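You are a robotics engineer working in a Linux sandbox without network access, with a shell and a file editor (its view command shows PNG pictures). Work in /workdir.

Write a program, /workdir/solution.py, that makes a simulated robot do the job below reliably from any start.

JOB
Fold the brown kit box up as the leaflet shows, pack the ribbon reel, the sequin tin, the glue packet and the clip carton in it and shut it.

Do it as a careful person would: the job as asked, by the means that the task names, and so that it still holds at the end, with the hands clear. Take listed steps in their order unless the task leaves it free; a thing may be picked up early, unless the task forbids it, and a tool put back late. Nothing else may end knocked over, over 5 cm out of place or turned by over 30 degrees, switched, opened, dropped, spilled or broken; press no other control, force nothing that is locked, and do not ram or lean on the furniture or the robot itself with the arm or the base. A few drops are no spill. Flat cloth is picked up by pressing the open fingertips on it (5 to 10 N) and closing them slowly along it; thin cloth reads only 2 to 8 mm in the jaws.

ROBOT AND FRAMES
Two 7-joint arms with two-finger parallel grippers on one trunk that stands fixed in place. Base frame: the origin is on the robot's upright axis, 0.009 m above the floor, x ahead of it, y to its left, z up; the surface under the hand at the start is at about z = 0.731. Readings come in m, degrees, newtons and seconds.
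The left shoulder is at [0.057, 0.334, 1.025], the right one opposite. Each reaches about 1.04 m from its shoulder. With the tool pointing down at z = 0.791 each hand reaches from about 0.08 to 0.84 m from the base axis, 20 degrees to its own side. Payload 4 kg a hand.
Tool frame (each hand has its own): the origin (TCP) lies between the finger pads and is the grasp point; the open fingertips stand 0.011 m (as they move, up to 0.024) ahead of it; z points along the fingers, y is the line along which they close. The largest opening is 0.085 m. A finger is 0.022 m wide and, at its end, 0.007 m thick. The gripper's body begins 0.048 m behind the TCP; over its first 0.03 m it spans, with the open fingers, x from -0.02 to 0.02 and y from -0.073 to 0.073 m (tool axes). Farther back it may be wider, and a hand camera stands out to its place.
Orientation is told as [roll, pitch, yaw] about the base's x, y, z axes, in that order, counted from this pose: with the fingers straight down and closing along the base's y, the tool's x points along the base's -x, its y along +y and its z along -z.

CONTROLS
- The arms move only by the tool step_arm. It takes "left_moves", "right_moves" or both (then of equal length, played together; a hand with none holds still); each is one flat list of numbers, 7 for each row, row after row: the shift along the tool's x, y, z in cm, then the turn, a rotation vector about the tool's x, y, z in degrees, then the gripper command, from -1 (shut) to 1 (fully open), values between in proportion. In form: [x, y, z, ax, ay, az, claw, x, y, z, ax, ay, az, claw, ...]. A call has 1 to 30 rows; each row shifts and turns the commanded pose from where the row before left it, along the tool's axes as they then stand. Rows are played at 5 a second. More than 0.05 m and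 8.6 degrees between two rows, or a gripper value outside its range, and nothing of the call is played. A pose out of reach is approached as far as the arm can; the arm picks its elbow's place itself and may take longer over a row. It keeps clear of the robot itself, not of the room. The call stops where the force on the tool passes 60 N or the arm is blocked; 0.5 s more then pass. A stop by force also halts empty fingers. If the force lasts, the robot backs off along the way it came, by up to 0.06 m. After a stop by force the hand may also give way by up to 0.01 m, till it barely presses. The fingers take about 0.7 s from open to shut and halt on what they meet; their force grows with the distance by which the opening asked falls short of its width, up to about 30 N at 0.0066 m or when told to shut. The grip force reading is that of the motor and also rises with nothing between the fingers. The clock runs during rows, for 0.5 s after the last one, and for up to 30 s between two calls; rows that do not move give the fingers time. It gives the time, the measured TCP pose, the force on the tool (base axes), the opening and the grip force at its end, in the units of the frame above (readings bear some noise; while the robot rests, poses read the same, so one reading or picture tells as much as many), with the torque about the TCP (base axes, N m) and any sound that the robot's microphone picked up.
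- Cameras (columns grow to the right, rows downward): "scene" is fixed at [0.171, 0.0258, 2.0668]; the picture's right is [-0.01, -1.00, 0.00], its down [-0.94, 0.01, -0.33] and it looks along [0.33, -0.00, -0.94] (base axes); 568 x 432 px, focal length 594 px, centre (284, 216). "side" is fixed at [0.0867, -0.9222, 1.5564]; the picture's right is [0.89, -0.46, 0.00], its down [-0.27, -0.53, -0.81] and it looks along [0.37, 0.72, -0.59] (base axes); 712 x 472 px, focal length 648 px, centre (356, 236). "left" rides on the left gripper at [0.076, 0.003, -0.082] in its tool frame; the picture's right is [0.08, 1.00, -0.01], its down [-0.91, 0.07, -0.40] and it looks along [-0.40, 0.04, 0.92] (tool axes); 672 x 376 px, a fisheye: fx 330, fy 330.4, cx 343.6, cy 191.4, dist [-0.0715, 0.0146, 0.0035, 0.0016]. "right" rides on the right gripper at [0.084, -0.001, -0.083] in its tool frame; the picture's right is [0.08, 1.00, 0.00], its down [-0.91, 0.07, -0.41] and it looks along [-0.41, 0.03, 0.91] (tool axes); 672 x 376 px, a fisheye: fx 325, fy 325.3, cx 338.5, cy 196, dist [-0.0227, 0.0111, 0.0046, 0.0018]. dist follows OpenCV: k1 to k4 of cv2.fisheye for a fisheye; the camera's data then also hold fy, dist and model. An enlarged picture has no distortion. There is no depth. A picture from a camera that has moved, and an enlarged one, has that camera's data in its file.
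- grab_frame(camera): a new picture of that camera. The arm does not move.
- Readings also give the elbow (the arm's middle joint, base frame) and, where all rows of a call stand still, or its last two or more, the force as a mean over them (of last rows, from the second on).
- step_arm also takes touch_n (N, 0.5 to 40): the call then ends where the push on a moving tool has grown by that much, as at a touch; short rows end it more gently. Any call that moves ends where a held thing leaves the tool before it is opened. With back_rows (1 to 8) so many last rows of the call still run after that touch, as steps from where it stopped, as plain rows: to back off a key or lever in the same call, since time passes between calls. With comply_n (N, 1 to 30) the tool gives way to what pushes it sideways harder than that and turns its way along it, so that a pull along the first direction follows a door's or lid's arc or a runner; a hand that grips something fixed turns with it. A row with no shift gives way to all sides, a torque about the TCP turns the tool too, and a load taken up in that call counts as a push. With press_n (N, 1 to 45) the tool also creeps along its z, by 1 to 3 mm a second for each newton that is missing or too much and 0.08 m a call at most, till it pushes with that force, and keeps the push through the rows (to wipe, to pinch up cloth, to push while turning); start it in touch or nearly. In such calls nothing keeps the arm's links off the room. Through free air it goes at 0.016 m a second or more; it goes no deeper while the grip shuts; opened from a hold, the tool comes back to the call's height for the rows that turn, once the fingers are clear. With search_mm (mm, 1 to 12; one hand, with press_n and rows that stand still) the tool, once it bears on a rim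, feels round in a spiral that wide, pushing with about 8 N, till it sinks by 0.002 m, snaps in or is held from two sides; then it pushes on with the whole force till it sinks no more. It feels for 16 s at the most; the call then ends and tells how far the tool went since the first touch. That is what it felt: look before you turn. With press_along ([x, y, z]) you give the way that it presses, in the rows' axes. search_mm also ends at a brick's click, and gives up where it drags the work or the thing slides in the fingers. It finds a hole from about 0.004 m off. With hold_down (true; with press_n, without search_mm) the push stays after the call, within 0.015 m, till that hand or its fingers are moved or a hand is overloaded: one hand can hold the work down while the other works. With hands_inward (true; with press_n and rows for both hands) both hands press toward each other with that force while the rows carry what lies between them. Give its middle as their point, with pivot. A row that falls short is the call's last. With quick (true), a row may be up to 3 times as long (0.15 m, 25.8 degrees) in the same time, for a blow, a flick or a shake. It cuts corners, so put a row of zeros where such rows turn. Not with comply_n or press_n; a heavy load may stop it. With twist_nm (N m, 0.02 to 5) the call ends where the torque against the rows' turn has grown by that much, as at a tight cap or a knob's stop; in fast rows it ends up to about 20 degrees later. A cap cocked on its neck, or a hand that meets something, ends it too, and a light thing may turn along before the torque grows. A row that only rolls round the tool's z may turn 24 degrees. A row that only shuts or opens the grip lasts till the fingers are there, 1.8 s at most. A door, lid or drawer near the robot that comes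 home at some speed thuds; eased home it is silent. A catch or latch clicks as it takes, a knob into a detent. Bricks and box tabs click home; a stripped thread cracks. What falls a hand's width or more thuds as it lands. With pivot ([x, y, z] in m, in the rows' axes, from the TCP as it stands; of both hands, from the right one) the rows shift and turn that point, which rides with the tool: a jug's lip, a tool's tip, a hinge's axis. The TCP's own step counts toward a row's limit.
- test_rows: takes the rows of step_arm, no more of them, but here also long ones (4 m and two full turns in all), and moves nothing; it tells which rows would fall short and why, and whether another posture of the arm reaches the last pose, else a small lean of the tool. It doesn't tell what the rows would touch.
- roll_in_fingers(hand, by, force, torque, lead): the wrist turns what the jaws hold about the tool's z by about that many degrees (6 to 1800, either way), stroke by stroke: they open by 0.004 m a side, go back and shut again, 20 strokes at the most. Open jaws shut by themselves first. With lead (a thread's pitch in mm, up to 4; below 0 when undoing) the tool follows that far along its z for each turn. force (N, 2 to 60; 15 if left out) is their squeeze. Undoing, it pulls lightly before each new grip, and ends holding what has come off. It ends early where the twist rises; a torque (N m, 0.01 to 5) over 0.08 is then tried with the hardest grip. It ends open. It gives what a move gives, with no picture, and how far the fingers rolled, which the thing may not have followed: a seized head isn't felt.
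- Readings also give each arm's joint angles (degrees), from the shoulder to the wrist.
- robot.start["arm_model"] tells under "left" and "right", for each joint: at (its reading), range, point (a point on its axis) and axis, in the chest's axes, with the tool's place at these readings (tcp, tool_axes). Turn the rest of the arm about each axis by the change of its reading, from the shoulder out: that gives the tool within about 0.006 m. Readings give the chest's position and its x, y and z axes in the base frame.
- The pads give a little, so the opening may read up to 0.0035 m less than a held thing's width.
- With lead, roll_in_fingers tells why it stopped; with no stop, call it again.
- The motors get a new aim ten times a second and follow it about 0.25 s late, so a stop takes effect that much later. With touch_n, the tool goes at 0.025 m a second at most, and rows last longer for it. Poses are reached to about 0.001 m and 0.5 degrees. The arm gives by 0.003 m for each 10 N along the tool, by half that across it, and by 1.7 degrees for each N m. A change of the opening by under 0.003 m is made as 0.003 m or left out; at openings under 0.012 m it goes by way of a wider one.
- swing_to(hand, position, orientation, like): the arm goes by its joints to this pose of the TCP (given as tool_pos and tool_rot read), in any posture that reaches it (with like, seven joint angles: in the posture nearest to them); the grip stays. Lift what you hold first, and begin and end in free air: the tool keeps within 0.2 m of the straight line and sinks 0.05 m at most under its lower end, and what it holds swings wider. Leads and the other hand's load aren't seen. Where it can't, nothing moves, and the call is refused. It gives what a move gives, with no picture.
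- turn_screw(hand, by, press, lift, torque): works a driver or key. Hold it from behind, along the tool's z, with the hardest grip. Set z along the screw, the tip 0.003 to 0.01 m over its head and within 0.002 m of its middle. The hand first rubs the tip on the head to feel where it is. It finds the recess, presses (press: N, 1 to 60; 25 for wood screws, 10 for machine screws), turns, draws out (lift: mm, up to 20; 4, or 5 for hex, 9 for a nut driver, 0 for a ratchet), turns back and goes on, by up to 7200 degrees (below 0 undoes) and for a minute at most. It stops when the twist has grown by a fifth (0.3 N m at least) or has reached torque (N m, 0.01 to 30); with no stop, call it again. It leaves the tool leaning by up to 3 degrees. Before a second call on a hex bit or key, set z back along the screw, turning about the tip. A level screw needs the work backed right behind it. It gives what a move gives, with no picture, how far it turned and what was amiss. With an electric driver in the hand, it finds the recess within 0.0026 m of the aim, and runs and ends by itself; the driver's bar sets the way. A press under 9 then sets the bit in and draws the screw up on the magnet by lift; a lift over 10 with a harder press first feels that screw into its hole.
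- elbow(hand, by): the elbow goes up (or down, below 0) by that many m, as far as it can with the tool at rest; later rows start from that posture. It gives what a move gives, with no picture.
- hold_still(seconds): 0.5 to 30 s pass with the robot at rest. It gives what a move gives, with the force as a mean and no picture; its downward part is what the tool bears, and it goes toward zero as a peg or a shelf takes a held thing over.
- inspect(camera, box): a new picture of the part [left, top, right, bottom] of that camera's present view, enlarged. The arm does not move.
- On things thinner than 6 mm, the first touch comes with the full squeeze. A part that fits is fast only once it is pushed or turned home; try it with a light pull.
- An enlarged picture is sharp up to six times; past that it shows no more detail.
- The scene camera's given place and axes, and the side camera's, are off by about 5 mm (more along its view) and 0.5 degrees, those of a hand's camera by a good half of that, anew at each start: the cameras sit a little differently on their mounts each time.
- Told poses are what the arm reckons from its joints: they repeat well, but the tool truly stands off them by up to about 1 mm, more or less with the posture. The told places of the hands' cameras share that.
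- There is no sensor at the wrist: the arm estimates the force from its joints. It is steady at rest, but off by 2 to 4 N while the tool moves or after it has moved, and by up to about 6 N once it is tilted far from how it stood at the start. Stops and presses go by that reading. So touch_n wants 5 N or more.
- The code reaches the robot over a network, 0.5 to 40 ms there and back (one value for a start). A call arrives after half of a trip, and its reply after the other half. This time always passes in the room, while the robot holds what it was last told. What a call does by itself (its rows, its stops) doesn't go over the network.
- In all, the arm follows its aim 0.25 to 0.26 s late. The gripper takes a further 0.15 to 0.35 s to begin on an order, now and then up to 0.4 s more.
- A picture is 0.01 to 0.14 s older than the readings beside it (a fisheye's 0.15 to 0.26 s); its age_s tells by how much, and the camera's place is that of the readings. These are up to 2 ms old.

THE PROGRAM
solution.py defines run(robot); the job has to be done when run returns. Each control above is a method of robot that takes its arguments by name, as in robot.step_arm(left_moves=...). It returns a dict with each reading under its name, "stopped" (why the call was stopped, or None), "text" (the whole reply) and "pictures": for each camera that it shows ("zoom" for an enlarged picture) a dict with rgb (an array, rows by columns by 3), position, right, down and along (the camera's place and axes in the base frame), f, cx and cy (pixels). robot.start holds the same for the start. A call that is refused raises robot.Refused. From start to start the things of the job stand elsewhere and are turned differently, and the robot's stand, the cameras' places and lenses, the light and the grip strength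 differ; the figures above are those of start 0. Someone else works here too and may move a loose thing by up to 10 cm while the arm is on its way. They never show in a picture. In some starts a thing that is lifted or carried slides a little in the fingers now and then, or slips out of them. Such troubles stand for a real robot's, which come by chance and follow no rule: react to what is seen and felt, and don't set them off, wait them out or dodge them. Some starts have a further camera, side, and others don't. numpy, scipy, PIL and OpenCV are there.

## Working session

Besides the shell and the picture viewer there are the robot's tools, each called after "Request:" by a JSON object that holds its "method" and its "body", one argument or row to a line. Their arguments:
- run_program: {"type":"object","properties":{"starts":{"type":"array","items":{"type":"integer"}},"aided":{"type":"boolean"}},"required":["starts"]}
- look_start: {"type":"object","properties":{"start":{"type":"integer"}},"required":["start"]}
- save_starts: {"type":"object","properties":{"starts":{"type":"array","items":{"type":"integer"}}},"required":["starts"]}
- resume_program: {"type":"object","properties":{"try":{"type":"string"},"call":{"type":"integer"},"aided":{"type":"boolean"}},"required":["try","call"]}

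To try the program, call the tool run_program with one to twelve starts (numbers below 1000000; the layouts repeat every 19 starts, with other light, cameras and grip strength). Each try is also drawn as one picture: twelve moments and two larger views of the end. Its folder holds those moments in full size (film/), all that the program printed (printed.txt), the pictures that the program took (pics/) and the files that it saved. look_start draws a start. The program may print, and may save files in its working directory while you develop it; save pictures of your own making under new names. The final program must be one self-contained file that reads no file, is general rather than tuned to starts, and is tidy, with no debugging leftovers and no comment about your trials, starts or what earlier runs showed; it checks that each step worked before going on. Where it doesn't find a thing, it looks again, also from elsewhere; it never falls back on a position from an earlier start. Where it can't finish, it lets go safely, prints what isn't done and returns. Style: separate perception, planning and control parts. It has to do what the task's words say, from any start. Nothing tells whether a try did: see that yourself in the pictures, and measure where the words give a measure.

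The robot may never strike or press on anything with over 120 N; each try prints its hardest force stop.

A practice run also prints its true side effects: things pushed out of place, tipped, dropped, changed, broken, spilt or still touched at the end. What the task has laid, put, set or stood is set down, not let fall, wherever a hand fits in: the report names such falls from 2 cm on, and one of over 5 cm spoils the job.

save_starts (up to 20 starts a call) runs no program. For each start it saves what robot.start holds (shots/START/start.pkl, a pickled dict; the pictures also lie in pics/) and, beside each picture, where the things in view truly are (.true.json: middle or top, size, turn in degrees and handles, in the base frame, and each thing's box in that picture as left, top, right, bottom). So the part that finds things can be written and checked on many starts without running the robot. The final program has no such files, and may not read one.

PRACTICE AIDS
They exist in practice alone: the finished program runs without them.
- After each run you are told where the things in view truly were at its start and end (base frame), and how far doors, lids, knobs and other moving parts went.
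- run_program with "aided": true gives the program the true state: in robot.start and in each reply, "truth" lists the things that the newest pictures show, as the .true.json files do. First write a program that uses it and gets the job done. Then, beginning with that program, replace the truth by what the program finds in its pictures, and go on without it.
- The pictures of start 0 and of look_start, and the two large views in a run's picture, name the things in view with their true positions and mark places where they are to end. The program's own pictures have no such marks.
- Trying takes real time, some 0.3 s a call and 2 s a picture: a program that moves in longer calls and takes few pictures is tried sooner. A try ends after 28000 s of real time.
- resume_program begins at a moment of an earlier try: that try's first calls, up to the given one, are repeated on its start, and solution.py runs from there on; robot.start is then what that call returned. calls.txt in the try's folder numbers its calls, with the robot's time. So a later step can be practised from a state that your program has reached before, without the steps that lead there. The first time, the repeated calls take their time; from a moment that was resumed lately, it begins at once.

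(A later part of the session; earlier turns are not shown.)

View /workdir/pics/a.png

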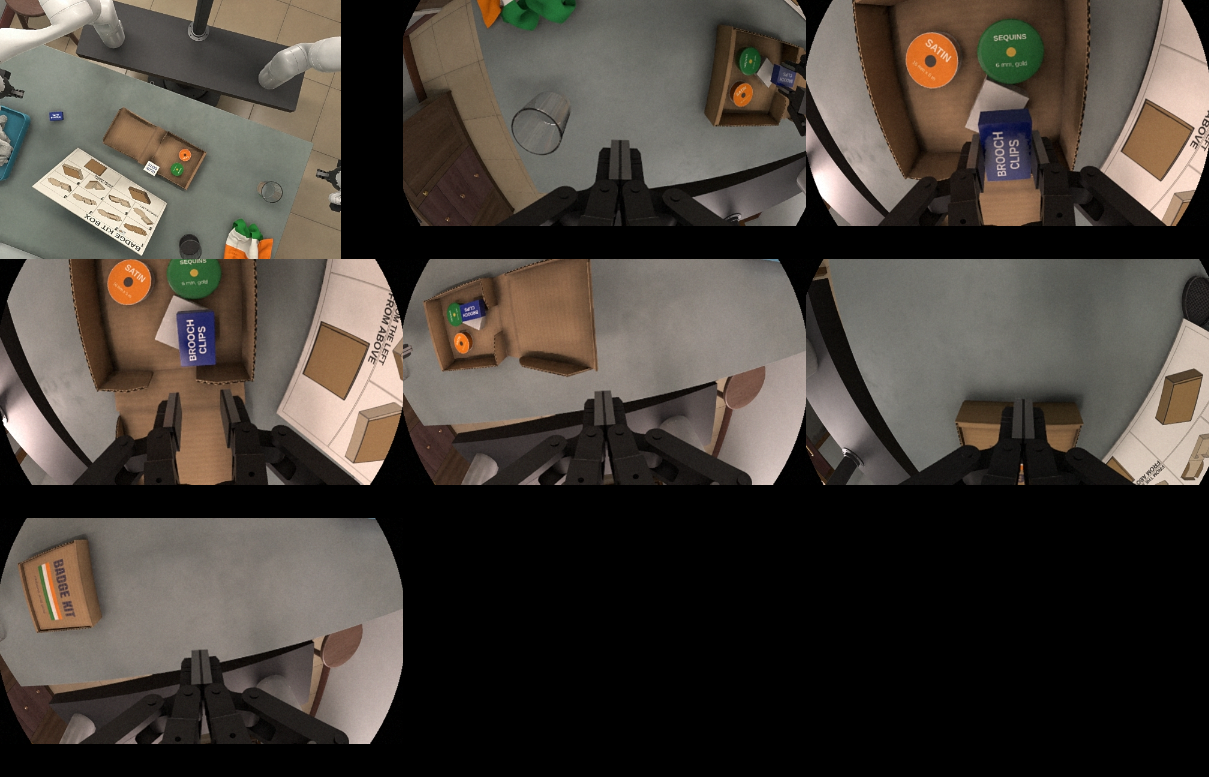

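```bash
cd /workdir && ls && wc -l src/*.py && cat mk.py
```

```text
__pycache__
dev
mk.py
mont.py
old
pics
runs
shots
solution.py
src
start0
  102 src/a_base.py
   91 src/b_box.py
  266 src/c_sight.py
  328 src/d_plan.py
  139 src/e_arms.py
  500 src/f_job.py
 1426 total
"""mk.py [final] [last=N] [peek=a,b] [resume=RUNDIR_GLOB:step]"""
import sys,glob,pickle,base64
A=dict(a.split('=') if '=' in a else (a,'') for a in sys.argv[1:])
parts=[open(f).read() for f in sorted(glob.glob('/workdir/src/?_*.py'))]; s=''.join(parts)
if 'final' not in A:
    s+=open('/workdir/dev/h.py').read()+f"JOB0={''.join(parts[:-1]).count(chr(10))}; LAST={A.get('last',99)}; DEV.peek={A.get('peek','').split(',')}\n"; R=''
    if 'resume' in A:
        d,k=A['resume'].split(':'); fs=sorted(glob.glob(f'/workdir/runs/{d}*/state{k}.pkl')); S=[pickle.load(open(f,'rb')) for f in fs]
        for f,x in zip(fs,S): print(f.split('/')[-2],'step',x['step'],'call',x['n'])
        R=base64.b64encode(pickle.dumps(S)).decode()
    s+=f'RESUME={R!r}\n'
    if 'extra' in A: s+=open(A['extra']).read()
open('/workdir/solution.py','w').write(s); compile(s,'s','exec')
```

```bash
cd /workdir && cat src/a_base.py src/b_box.py
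```

```text
"""Fold a roll-end kit box from its flat blank, pack four things in it and shut it.

The card springs back, so walls, ears and wings are folded past their angle until they rest upright. The lid's flap is
left springy: pressing on the front wall from inside, it keeps the lid shut.

Lengths are in mm, angles in degrees and forces in N, except at the robot's own interface.
"""
import re
from collections import namedtuple
from contextlib import suppress

import cv2
import numpy as np
from scipy import ndimage, optimize
from scipy.spatial.transform import Rotation

# ======================================================================== geometry

HANDS = ('left', 'right')
SIDE = {'left': 1, 'right': -1}
SHOULDER = {hand: np.array([57.0, 334.0 * SIDE[hand], 1025.0]) for hand in HANDS}
WRIST_REACH = (285, 725)
UP = np.array([0.0, 0.0, 1.0])
FINGERS_DOWN = np.diag([-1.0, 1.0, -1.0])
OPEN = 85.0

# A waypoint: the point midway between the fingertips, the tool's axes, the opening and the force to exert there.
Way = namedtuple('Way', 'tip axes width push')


class Trouble(Exception):
    """A step that could not be done."""


class Slip(Trouble):
    """A carried thing has left the fingers."""


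def sin(deg):
    return np.sin(np.radians(deg))


def cos(deg):
    return np.cos(np.radians(deg))


def turn(axis, deg):
    return Rotation.from_rotvec(np.multiply(axis, np.radians(deg))).as_matrix()


def wrap(deg, period=360):
    return (deg + period / 2) % period - period / 2


def sweep(first, last, step):
    return np.linspace(first, last, int(np.ceil(abs(last - first) / step)) + 1)


def other(hand):
    return 'left' if hand == 'right' else 'right'


def tool(yaw, lean_u=0, lean_v=0):
    """Axes of a tool that points down, turned by yaw, with its wrist leaning toward +u and +v."""
    return turn([0, 1, 0], lean_u) @ turn([1, 0, 0], -lean_v) @ turn(UP, yaw) @ FINGERS_DOWN


def at(tip, axes, width=0, push=(0, 0, 0)):
    return Way(np.asarray(tip, float), axes, width, np.asarray(push, float))


def level(way, z):
    """The same waypoint at another height, touching nothing."""
    return at([*way.tip[:2], z], way.axes, way.width)


def backed_off(way, z):
    """The same waypoint drawn back along the fingers, to this height at least, touching nothing."""
    return at(way.tip + way.axes[:, 2] * max(z - way.tip[2], 0) / way.axes[2, 2], way.axes, way.width)


class Frame:
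    """A level frame (u, v, z) that lies on the table."""

    def __init__(self, x, y, z, yaw):
        self.origin = np.array([x, y, z], float)
        self.yaw = float(yaw)
        self.axes = turn(UP, yaw)

    def world(self, local):
        return self.origin + np.asarray(local, float) @ self.axes.T

    def local(self, world):
        return (np.asarray(world, float) - self.origin) @ self.axes

    def world_way(self, way):
        return Way(self.world(way.tip), self.axes @ way.axes, way.width, self.axes @ way.push)

    def local_way(self, way):
        return Way(self.local(way.tip), self.axes.T @ way.axes, way.width, way.push @ self.axes)


# ------------------------------------------------------------------------ the box and the hands
# The box's frame: origin under the middle of its base, u away from the robot, v toward the front wall.

CARD = 3.0
Panel = namedtuple('Panel', 'parent hinge outward outline')


def mirrored(half):
    return half + [(-u, v) for u, v in reversed(half)]


PANELS = {
    'base': Panel(None, (0, 0), (0, 1), mirrored([(81.5, -86.5), (81.5, 86.5)])),
    'front wall': Panel('base', (0, 86.5), (0, 1), mirrored([(82, 86.5), (82, 134.5)])),
    'wall top': Panel('front wall', (0, 134.5), (0, 1), mirrored([(78.5, 134.5), (78.5, 141)])),
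    'inner wall': Panel('wall top', (0, 141), (0, 1),
                        mirrored([(78.5, 141), (75.5, 187), (62, 187), (61, 190), (29, 190), (28, 187)])),
    'back wall': Panel('base', (0, -86.5), (0, -1), mirrored([(81.5, -86.5), (81.5, -134.5)])),
    'lid': Panel('back wall', (0, -134.5), (0, -1), mirrored([(77, -134.5), (77, -296.7)])),
    'flap': Panel('lid', (0, -296.7), (0, -1), mirrored([(71.5, -296.7), (60, -335.4)])),
}
for _end, _s in (('near', -1), ('far', 1)):
    for _name, _parent, _hinge, _outward, _outline in (
            ('side', 'base', (81.5, 0), (1, 0), [(81.5, -82.5), (128.8, -82.5), (128.8, 82.5), (81.5, 82.5)]),
            ('front ear', _end + ' side', (81.5, 82.5), (0, 1),
             [(84.5, 82.5), (126.7, 82.5), (126.7, 123.5), (116.7, 143), (84.5, 143)]),
            ('back ear', _end + ' side', (81.5, -82.5), (0, -1),
             [(84.5, -82.5), (126.7, -82.5), (126.7, -117.5), (117, -137), (84.5, -137)]),
            ('wing', 'lid', (76.5, 0), (1, 0),
             [(76.5, -138.5), (85, -141.5), (91, -146), (99, -154), (108.5, -168), (116.3, -184), (116.3, -274),
              (76.5, -290)])):
        PANELS[f'{_end} {_name}'] = Panel(_parent, *(np.multiply(part, [_s, 1]) for part in (_hinge, _outward, _outline)))


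def folded(name, points, angles):
    """Where points of a panel of the flat blank come to lie when the creases stand at these angles."""
    points = np.asarray(points, float)
    while name:
        panel = PANELS[name]
        if angles.get(name):
            hinge = np.array([*panel.hinge, CARD / 2])
            points = hinge + (points - hinge) @ turn(np.cross([*panel.outward, 0], UP), angles[name]).T
        name = panel.parent
    return points


def rim(outline, spacing=4):
    """Points along an outline, and the outward direction at each."""
    corners = np.array([(u, v, 0) for u, v in outline], float)
    following = np.roll(corners, -1, axis=0)
    sense = np.sign(np.cross(corners, following)[:, 2].sum())
    points, outward = [], []
    for start, end in zip(corners, following):
        length = np.linalg.norm(end - start)
        count = max(1, round(length / spacing))
        points += [start + (end - start) * (k + 0.5) / count for k in range(count)]
        outward += [sense * np.cross(end - start, UP) / length] * count
    return np.array(points), np.array(outward)


RIMS = {name: rim(panel.outline) for name, panel in PANELS.items()}


def tip_length(width):
    """How far the fingertips stand ahead of the TCP at this opening."""
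    return -32.94 + np.sqrt(57.15 ** 2 - (width / 2 - 4.9) ** 2)


def wrist(way):
    return way.tip - way.axes[:, 2] * (310 + tip_length(way.width))


def hand_state(reading, hand):
    """A hand as a reading of the robot gives it, as a waypoint."""
    axes = Rotation.from_euler('xyz', reading[hand + '_tool_rot'], degrees=True).as_matrix() @ FINGERS_DOWN
    width = float(np.clip(1000 * reading[hand + '_width'], 0, 85))
    tip = 1000 * np.array(reading[hand + '_tool_pos']) + axes[:, 2] * tip_length(width)
    return Way(tip, axes, width, -np.array(reading[hand + '_wrist_force']))


def clearance(way, points):
    """Roughly how far points are from a hand that stands at a waypoint; below 0 inside it."""
    x, y, z = np.moveaxis((points - way.tip) @ way.axes, -1, 0)
    half = way.width / 2
    across = np.interp(-z, [0, 6, 34, 75, 105, 110], [half + 7, half + 13, half + 16, 63 + half / 4, 63 + half / 4, 47])
    behind = np.interp(-z, [34, 40, 90, 95], [11, 20, 20, 47])
    ahead = np.interp(-z, [34, 40, 85, 90, 140, 145], [11, 20, 20, 104, 104, 47])
    between = np.minimum(half - np.abs(y), z + 45)
    return np.max([z, np.abs(y) - across, x - ahead, -x - behind, between], axis=0)
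```

```bash
cd /workdir && cat src/d_plan.py
```

```text
# ======================================================================== planning

# ------------------------------------------------------------------------ folding
# All paths are lists of waypoints in the box's frame.

ABOVE = 80.0
FINGERTIPS = np.array([(i * x, j * y, z) for x, y, z in ((10, 5, 0), (11, 7, -2), (7.5, 13, -7))
                       for i in (-1, 1) for j in (-1, 1)])

# One hand holds the box down while the other works and, from its lookout, checks the work.
Stance = namedtuple('Stance', 'holder hold lookout')
SIDE_STANCE = Stance('right', at((0, -32, CARD + 3), tool(-270, 0, -20), 0, (0, 0, -28)), at((0, 110, 130), tool(270)))
EAR_STANCE = Stance('left', at((0, 10, CARD + 3), tool(270, 0, 20), 0, (0, 0, -26)), at((0, -170, 130), tool(-270)))
FRONT_STANCE = Stance('right', SIDE_STANCE.hold, at((-40, 220, 130), tool(180)))
WING_STANCE = Stance('left', at((0, -200, CARD), tool(270, 0, 22), 0, (0, 0, -24)), at((0, -285, 130), tool(-270)))
BACK_STANCE = Stance('left', at((0, 10, CARD), tool(270, 0, 20), 0, (0, 0, -20)), at((-40, -280, 220), tool(-180)))
LID_STANCE = Stance('left', at((0, 92, 48), tool(270, 0, 25), 0, (0, 0, -15)), at((-40, -280, 220), tool(-180)))


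def landing(hold):
    """Down onto a hold, with its force coming on by degrees."""
    return [level(hold, hold.tip[2] + 9), level(hold, hold.tip[2]), hold._replace(push=hold.push / 2), hold]


def touching(point, normal, axes, force):
    """The shut fingertips against a face, at this point of it."""
    corners = FINGERTIPS @ axes.T
    depth = corners @ normal
    contact = np.average(corners, axis=0, weights=np.exp(depth.min() - depth))
    return at(point - contact - normal * (depth.min() - contact @ normal), axes, 0, -force * normal)


class Flap:
    """A panel that lies flat and is folded up with the back of the shut fingers."""

    def __init__(self, name, hinge, length, yaw):
        self.name, self.hinge, self.length, self.axes = name, np.array(hinge), length, tool(yaw)
        self.inward = -np.array(PANELS[name].outward)

    def point(self, ahead, z, push_ahead=0, push_up=0):
        return at((*(self.hinge + ahead * self.inward), z), self.axes, 0, (*(push_ahead * self.inward), push_up))

    def approach(self):
        return [self.point(-self.length - 12, z) for z in (ABOVE, 10, 4)]

    def lift(self, top=80, first=17, force=17, bite=3):
        """Along the table into the panel's edge, then up along its arc: friction takes the edge along."""
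        edge, radius = -self.length - 5, self.length - bite

        def on_edge(angle, inward):
            across = np.interp(angle, [0, 15], [60, 200]) / self.length
            return self.point(-radius * cos(angle) - 1.5 * sin(angle) - 5, 1.5 + radius * sin(angle) - 1.5 * cos(angle),
                              inward * cos(angle) + across * sin(angle), across * cos(angle) - inward * sin(angle))

        engage = [self.point(edge - 6, 0, 0, -4), self.point(edge, 0, 4, -6),
                  self.point(edge + bite / 2, -1, 0.7 * first, -7), self.point(edge + bite, -1, first + 2, -7)]
        rise = [on_edge(angle, np.interp(angle, [0, 15], [first, force])) for angle in sweep(0, top, 8)]
        leave = [on_edge(top, 4), self.point(-self.length * cos(top) - 12, self.length + 6),
                 self.point(-self.length - 20, self.length + 6)]
        return engage, rise, leave

    def behind(self, angle):
        """The fingers against the outer face of the panel at this angle."""
        if angle <= 90:
            return self.point(-self.length * cos(angle) - 1.5 * sin(angle) - 13, max(self.length * sin(angle) - 14, 4))
        radius, flank = self.length - 10, np.interp(angle, [130, 150], [1, 0])
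        return self.point(-radius * cos(angle) - 1.5 * sin(angle) - 5 - 8 * flank,
                          radius * sin(angle) - 1.5 * cos(angle) + 1.5 - 6 * flank,
                          150 / radius * sin(angle), 150 / radius * cos(angle))

    def overfold(self, top):
        there = [self.point(-self.length - 20, 12)] + [self.behind(a) for a in (*sweep(35, 90, 11), *sweep(100, top, 11))]
        return there, [self.behind(angle) for angle in (*sweep(top, 95, 16), 75, 50)]


SIDES = [Flap('near side', (-81.5, 20), 47.3, 270), Flap('far side', (81.5, 20), 47.3, 270)]
WINGS = [Flap('near wing', (-76.5, -245), 39.8, -270), Flap('far wing', (76.5, -245), 39.8, -270)]
LID_FLAP = Flap('flap', (0, -296.7), 38.3, -180)
INNER_WALL = Flap('inner wall', (0, 137), 50, 180)

# How the creases may be found after the front wall or the lid has been worked.
FRONT = ('front wall', 'wall top', 'inner wall')
LOCKED_FRONT = dict.fromkeys([*FRONT, 'near side', 'far side', 'near front ear', 'far front ear'], 90)
SPRUNG_FRONTS = [dict(zip(FRONT, angles)) for angles in ((50, 38, 70), (50, 3, 55))]
LIDS = [{'back wall': wall, 'lid': lid} for wall, lid in ((90, 90), (80, 80), (70, 70), (58, 55), (54, 38), (54, 20))]


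def ear_paths(name, top=160):
    """Round the crease of an ear that stands in line with its side, and back; pushing low keeps the side upright."""
    hinge = np.array([*PANELS[name].hinge, 8])
    straight, inward = np.array([*PANELS[name].outward, 0]), np.array([-np.sign(hinge[0]), 0, 0])

    def behind(angle, gap=0):
        axes = tool(270 * straight[1], inward[0] * np.interp(angle, [50, 120], [0, 20]))
        ahead = inward * cos(angle) - straight * sin(angle)
        depth = CARD / 2 + gap + (FINGERTIPS @ axes.T @ ahead).max()
        return at(hinge + 40 * (straight * cos(angle) + inward * sin(angle)) - depth * ahead, axes)

    return [behind(0, 28)] + [behind(angle) for angle in sweep(0, top, 12)], [behind(angle) for angle in sweep(top, 60, 18)]


def front_wall_paths():
    """Under the lifted inner wall, on till the front wall stands, then onto the inner wall."""
    def under(wall, inner):
        slope, lean, depth = wall + inner, np.interp(wall, [25, 75], [20, 0]), np.interp(wall, [20, 80], [21, 11])
        edge = np.array([86.5 + 54 * cos(wall) + 49 * cos(slope) + 1.5 * sin(slope),
                         1.5 + 54 * sin(wall) + 49 * sin(slope) - 1.5 * cos(slope)])
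        upward, back = np.array([sin(lean), cos(lean)]), np.array([cos(lean), -sin(lean)])
        flank = np.interp(slope + lean, [125, 150], [1, 0])
        below = depth * upward if slope + lean < 90 else depth * np.array([cos(slope), sin(slope)]) + 6 * flank * upward
        v, z = edge - below + (5 + 8 * flank) * back
        return at((50, v, max(z, 4)), tool(180, 0, lean), 0, (0, -2.5, 0))

    def over(inner):
        return at((50, 92.5 - 38 * sin(inner) + 1.5 * cos(inner), 57 + 38 * cos(inner) + 1.5 * sin(inner)),
                  tool(180), 0, (0, -3.5 * cos(inner), -3.5))

    approach = [at((50, 212, 30), tool(180, 0, 20)), at((50, 206, 5), tool(180, 0, 20))]
    rise = [under(0, 20)] + [under(wall, np.interp(wall, [0, 12, 50], [36, 52, 54]))
                             for wall in (0, *sweep(0, 15, 4), *sweep(20, 84, 8))]
    return approach, rise + [over(inner) for inner in (55, 62, 70)]


def on_inner_wall(hand, slope, force=7, gap=0, wall=89):
    """The fingertips on the inner wall while it is rolled down over the ears, this far below level."""
    top, turned = np.interp(slope, [40, 90], [15, 60]), np.interp(slope, [-15, -5], [0, 1])
    place, axes = {'left': ((50, 174), tool(180 + 90 * turned, 0, 26 * turned)),
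                   'right': ((-22, 177), tool(-270, 0, -30))}[hand]
    point = folded('inner wall', (*place, -gap), dict(zip(FRONT, (wall, top, 180 + slope - wall - top))))
    return touching(point, np.array([0, -sin(slope), cos(slope)]), axes, force)


def sprung_wall_paths(wall, slope):
    """Onto an inner wall that has sprung back from being rolled, and on till it has drawn the front wall upright."""
    slope = min(slope, -15)
    return ([on_inner_wall('left', slope, 0, 10, wall)],
            [on_inner_wall('left', slope, wall=wall) for wall, slope in np.linspace((wall, slope), (89, -15), 10)])


def on_wall(force, v=88.7, lean=20):
    """The fingertips across the top of the front wall, which comes inward as it is rolled."""
    return at((-22, v, 51 + lean / 8), tool(270, 0, lean), 0, (0, 0, -force))


# ------------------------------------------------------------------------ the lid

AJAR = 71


def holding_flap(wall, flap, width=0, out=19):
    """The fingers along the lid's flap while it lifts the back wall to this angle."""
    angles = {'back wall': wall, 'lid': min(0.7 * wall, 9), 'flap': flap + np.interp(wall, [0, 48], [8, 0])}
    return at(folded('flap', (0, -296.7 - out, CARD / 2), angles), tool(-180, 0, sum(angles.values()) - 90), width)


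def behind_lid(wall, lid, nearer=0, lean=42):
    """The fingertips on the lid's outer face; they draw nearer to its crease as it comes over."""
    radius = np.interp(lid, [10, 60], [147, 110]) - nearer
    point = folded('lid', (0, -134.5 - radius, 0), {'back wall': wall, 'lid': lid})
    return touching(point, -np.array([0, sin(wall + lid), cos(wall + lid)]), tool(-180, 0, -lean), 1)


def astride_lid(lid, width=78, gap=0, tilt=13, force=1):
    """One finger on the lid and one behind the back wall, by this gap."""
    slope = 90 - lid
    lean = slope + tilt
    v = -88 - gap + 78 * cos(lean)
    front = np.array([0, v, 49.5 + 1.5 / cos(slope) + (v + 86.5) * sin(slope) / cos(slope)])
    return at(front - width / 2 * np.array([0, cos(lean), sin(lean)]), tool(-180, 0, -lean), width,
              (0, force * sin(slope), -force * cos(slope)))


def before_flap(flap, force=0, gap=0, lean=10):
    """The fingers just over the front wall, against the edge of the flap that hangs before them at this angle."""
    edge = folded('flap', (0, -335, 0), {'back wall': 90, 'lid': AJAR, 'flap': flap})
    return at(edge + [0, 10 + gap, lean / 5 - 12], tool(270, 0, lean), 0, (0, -force, 0))


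# ------------------------------------------------------------------------ packing

THING_HEIGHT = 19.0
SPOTS = {'ribbon reel': (-32, 22), 'sequin tin': (32, 22), 'glue packet': (-29, -43), 'clip carton': (31, -43)}
RAISED = 215.0
OVER_BOX = at((-10, -10, 140), tool(180))
ASIDE = {'left': at((0, 250, RAISED), tool(180)), 'right': at((-40, -280, RAISED), tool(-180))}


def obstacles(frame, angles, things, leaflet):
    """Points on the box, on loose things and on the leaflet."""
    points = [folded(name, outline, angles) for name, (outline, _) in RIMS.items()]
    for thing in things:
        outline = rim(mirrored([(0.3, -0.5), (0.5, -0.3), (0.5, 0.3), (0.3, 0.5)]) * np.array([thing.length, thing.width]))[0]
        points.append(frame.local(Frame(*thing.middle, thing.yaw).world(outline)))
    if leaflet:
        along, up = (grid.reshape(-1, 1) for grid in np.meshgrid(sweep(-1, 1, 0.1), sweep(0, 260, 15)))
        points.append(frame.local(leaflet.point + along * leaflet.half_length * np.cross(UP, leaflet.inward)
                                  + up * (UP - 0.6 * leaflet.inward)))
    return np.concatenate(points)


def grasp(name, thing, hand, frame, points):
    """The open hand around a thing, turned and opened so that it keeps clear of these points."""
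    u, v, _ = frame.local(thing.middle)
    yaws = sweep(0, 345, 15) if KINDS[name].round else thing.yaw - frame.yaw + np.array([0, 180])

    def room(yaw, width):
        return min(clearance(at((u, v, z), tool(yaw), width), points).min() for z in (4, 40, 80))

    for spare in (16, 9):
        width = min(thing.width + spare, OPEN)
        yaw = max(yaws, key=lambda yaw: min(room(yaw, width), 12) - abs(wrap(yaw - 150 * SIDE[hand])) / 40)
        if room(yaw, width) > 0:
            break
    return at((u, v, 7 if max(abs(u), abs(v)) < 80 else 4), tool(yaw), width)


def viewing(grip):
    """Above a grip, drawn back so that the hand's camera looks nearly straight down on it."""
    return level(grip._replace(tip=grip.tip - 30 * grip.axes[:, 0]), 90)


def carry_path(name, grip):
    """From where a thing is gripped to over its spot, low and round the far side of the raised lid."""
    u, v, _ = grip.tip
    axes, low, high = tool(180 if KINDS[name].round else 270), 32, 68
    if v < -90:
        corners = [(152, -375, low), (152, -230, low), (152, -160, high), (112, -85, high)]
        path = [level(grip, low), at((u, min(v, -375), low), grip.axes, grip.width)]
    else:
        corners = []
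        share = min(1, 150 / max(abs(u), abs(v), 1))
        path = [level(grip, low)] + [at((share * u, share * v, z), grip.axes, grip.width) for z in (low, high)]
    return path + [at(corner, axes, grip.width) for corner in corners + [(*SPOTS[name], z) for z in (high, 53)]]


# ------------------------------------------------------------------------ where to work

# The room that a stage needs, in the box's frame: each hand's outermost poses, the points that must lie on the table,
# those that must stay short of the leaflet, and the patches (middle, half sizes) where no loose thing may be.
Room = namedtuple('Room', 'poses near far patches')
LID_PATCHES = [(0, -110, 82, 25), (0, -220, 117, 70), (0, -315, 68, 20)]
TRAY_ROOM = Room(
    {'left': [at((u, v, ABOVE), tool(270)) for u, v in ((-145, 20), (145, 20), (-125, 130), (125, 130))]
     + front_wall_paths()[0],
     'right': [at((u, -120, ABOVE), tool(-270)) for u in (-125, 125)] + [SIDE_STANCE.hold, on_inner_wall('right', 35)]},
    [(-152, 20), (-85, -135), (-80, 190)], [(180, 20), (155, 130), (155, -130), (130, -272)],
    [(0, 0, 137, 142), (0, 20, 156, 15), (0, 165, 78, 25), (25, 205, 38, 23)] + LID_PATCHES)
LID_ROOM = Room(
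    {'left': [WING_STANCE.hold, LID_STANCE.hold, at((30, 20, 100), tool(180))],
     'right': [way for flap in (*WINGS, LID_FLAP) for way in flap.approach()]
     + [at((u, v, 68), tool(270)) for u, v in ((152, -160), (112, -85))]
     + [holding_flap(55, 72), holding_flap(0, 60), at((0, -350, 50), behind_lid(0, 0).axes)]},
    [(-140, -245), (-90, 90), (-15, -365)], [(170, -245), (175, -160), (175, -375), (100, 90)],
    [(0, 0, 85, 90), (0, -245, 148, 15), (0, -352, 15, 20)] + LID_PATCHES)


def plane(points):
    return np.asarray(points, float)[..., :2] @ [1, 1j]


def work_place(room, frame, borders, things):
    """The place on the table, near the box's present one, that gives it this room best."""
    x, y, yaw = (np.append(grid, now)[:, None] for grid, now in zip(
        np.meshgrid(sweep(360, 640, 8), sweep(-140, 280, 8), sweep(-24, 21, 3)), [*frame.origin[:2], frame.yaw]))

    def lack(margin):
        return np.sum(np.minimum(margin, 0) ** 2, axis=1)

    def crowding(origin, spin):
        cost = 0
        for border, points in zip(borders, (room.near, room.far)):
            if border:
                places = (origin + spin * plane(points) - plane(border.point)) / plane(border.inward)
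                margin = np.maximum(places.real, np.abs(places.imag) - border.half_length - 50)
                cost += lack(margin) + 0.05 * lack(margin - 20)
        for thing in things:
            place, patches = (plane(thing.middle) - origin) / spin, np.array(room.patches)
            gaps = np.abs(np.stack([place.real, place.imag], axis=-1) - patches[:, :2]) - patches[:, 2:]
            gap = np.linalg.norm(np.maximum(gaps, 0), axis=-1) + np.minimum(gaps.max(axis=-1), 0)
            margin = gap.min(axis=1, keepdims=True) - 34
            cost += lack(margin) + 0.05 * lack(margin - 20)
        return cost

    origin, spin = x + 1j * y, np.exp(1j * np.radians(yaw))
    cost = crowding(origin, spin) + 0.05 * crowding((origin + origin[-1]) / 2, np.sqrt(spin * spin[-1]))
    for hand in HANDS:
        wrists = np.array([wrist(way) for way in room.poses[hand]])
        reach = np.hypot(np.abs(origin + spin * plane(wrists) - plane(SHOULDER[hand])),
                         frame.origin[2] + wrists[:, 2] - SHOULDER[hand][2])
        margin = np.minimum(reach - WRIST_REACH[0], WRIST_REACH[1] - reach)
        cost += 2 * lack(margin) + 0.05 * lack(margin - 30)
    shift = np.abs(origin - origin[-1] + (spin - spin[-1]) * plane([(0, 150), (0, -300)])).mean(axis=1)
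    best = np.argmin(cost + 0.3 * shift + 15 * (shift > 0) + 10 * lack(24 - np.abs(yaw)))
    return Frame(x[best, 0], y[best, 0], frame.origin[2], yaw[best, 0])


def surveying(frame):
    """Poses, in the base frame, from which both hands see the blank from three sides."""
    x, y, z = frame.world([0, -60, 0])
    return [{hand: at((np.clip(x, 400, 520), y + 140 * SIDE[hand], z + height), tool(yaw * SIDE[hand])) for hand in HANDS}
            for yaw, height in ((20, 210), (135, 150), (270, 180))]


def dragging(frame, goal, edge):
    """Where the two hands press on the box to slide it: far apart, within reach and over the table.

    The hand that has the longer way presses harder, or its fingers would slip on the card.
    """
    def worth(way):
        support = (frame.world(way.tip) - edge.point) @ edge.inward if edge else np.inf
        reach = min(np.linalg.norm(place.world(wrist(way)) - SHOULDER['right']) for place in (frame, goal))
        return 10 * min(support - 35, reach - WRIST_REACH[0], 0) - way.tip[0] - way.tip[1]

    choice = [at((u, v, CARD + 1.5), tool(-270, 0, -10)) for u in (0, 25) for v in sweep(-210, -110, 10)]
    holds = {'left': at((0, 30, CARD + 1.5), tool(270, 0, 10)), 'right': max(choice, key=worth)}
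    ways = {hand: np.linalg.norm(goal.world(hold.tip) - frame.world(hold.tip)) for hand, hold in holds.items()}
    return {hand: hold._replace(push=-UP * (4 + 12 * ways[hand] / max(*ways.values(), 1))) for hand, hold in holds.items()}


def drag_path(hold, first, last):
    """A hold's path in the base frame while the box slides from one place to another."""
    start, end = ([*frame.origin, frame.yaw] for frame in (first, last))
    count = int(max(np.linalg.norm(last.origin - first.origin) / 8, abs(last.yaw - first.yaw) / 2)) + 2
    shift = last.world(hold.tip) - first.world(hold.tip)
    push = hold.push - 0.5 * hold.push[2] * shift / max(np.linalg.norm(shift), 10)
    return [Frame(*values).world_way(hold)._replace(push=push) for values in np.linspace(start, end, count)]
```

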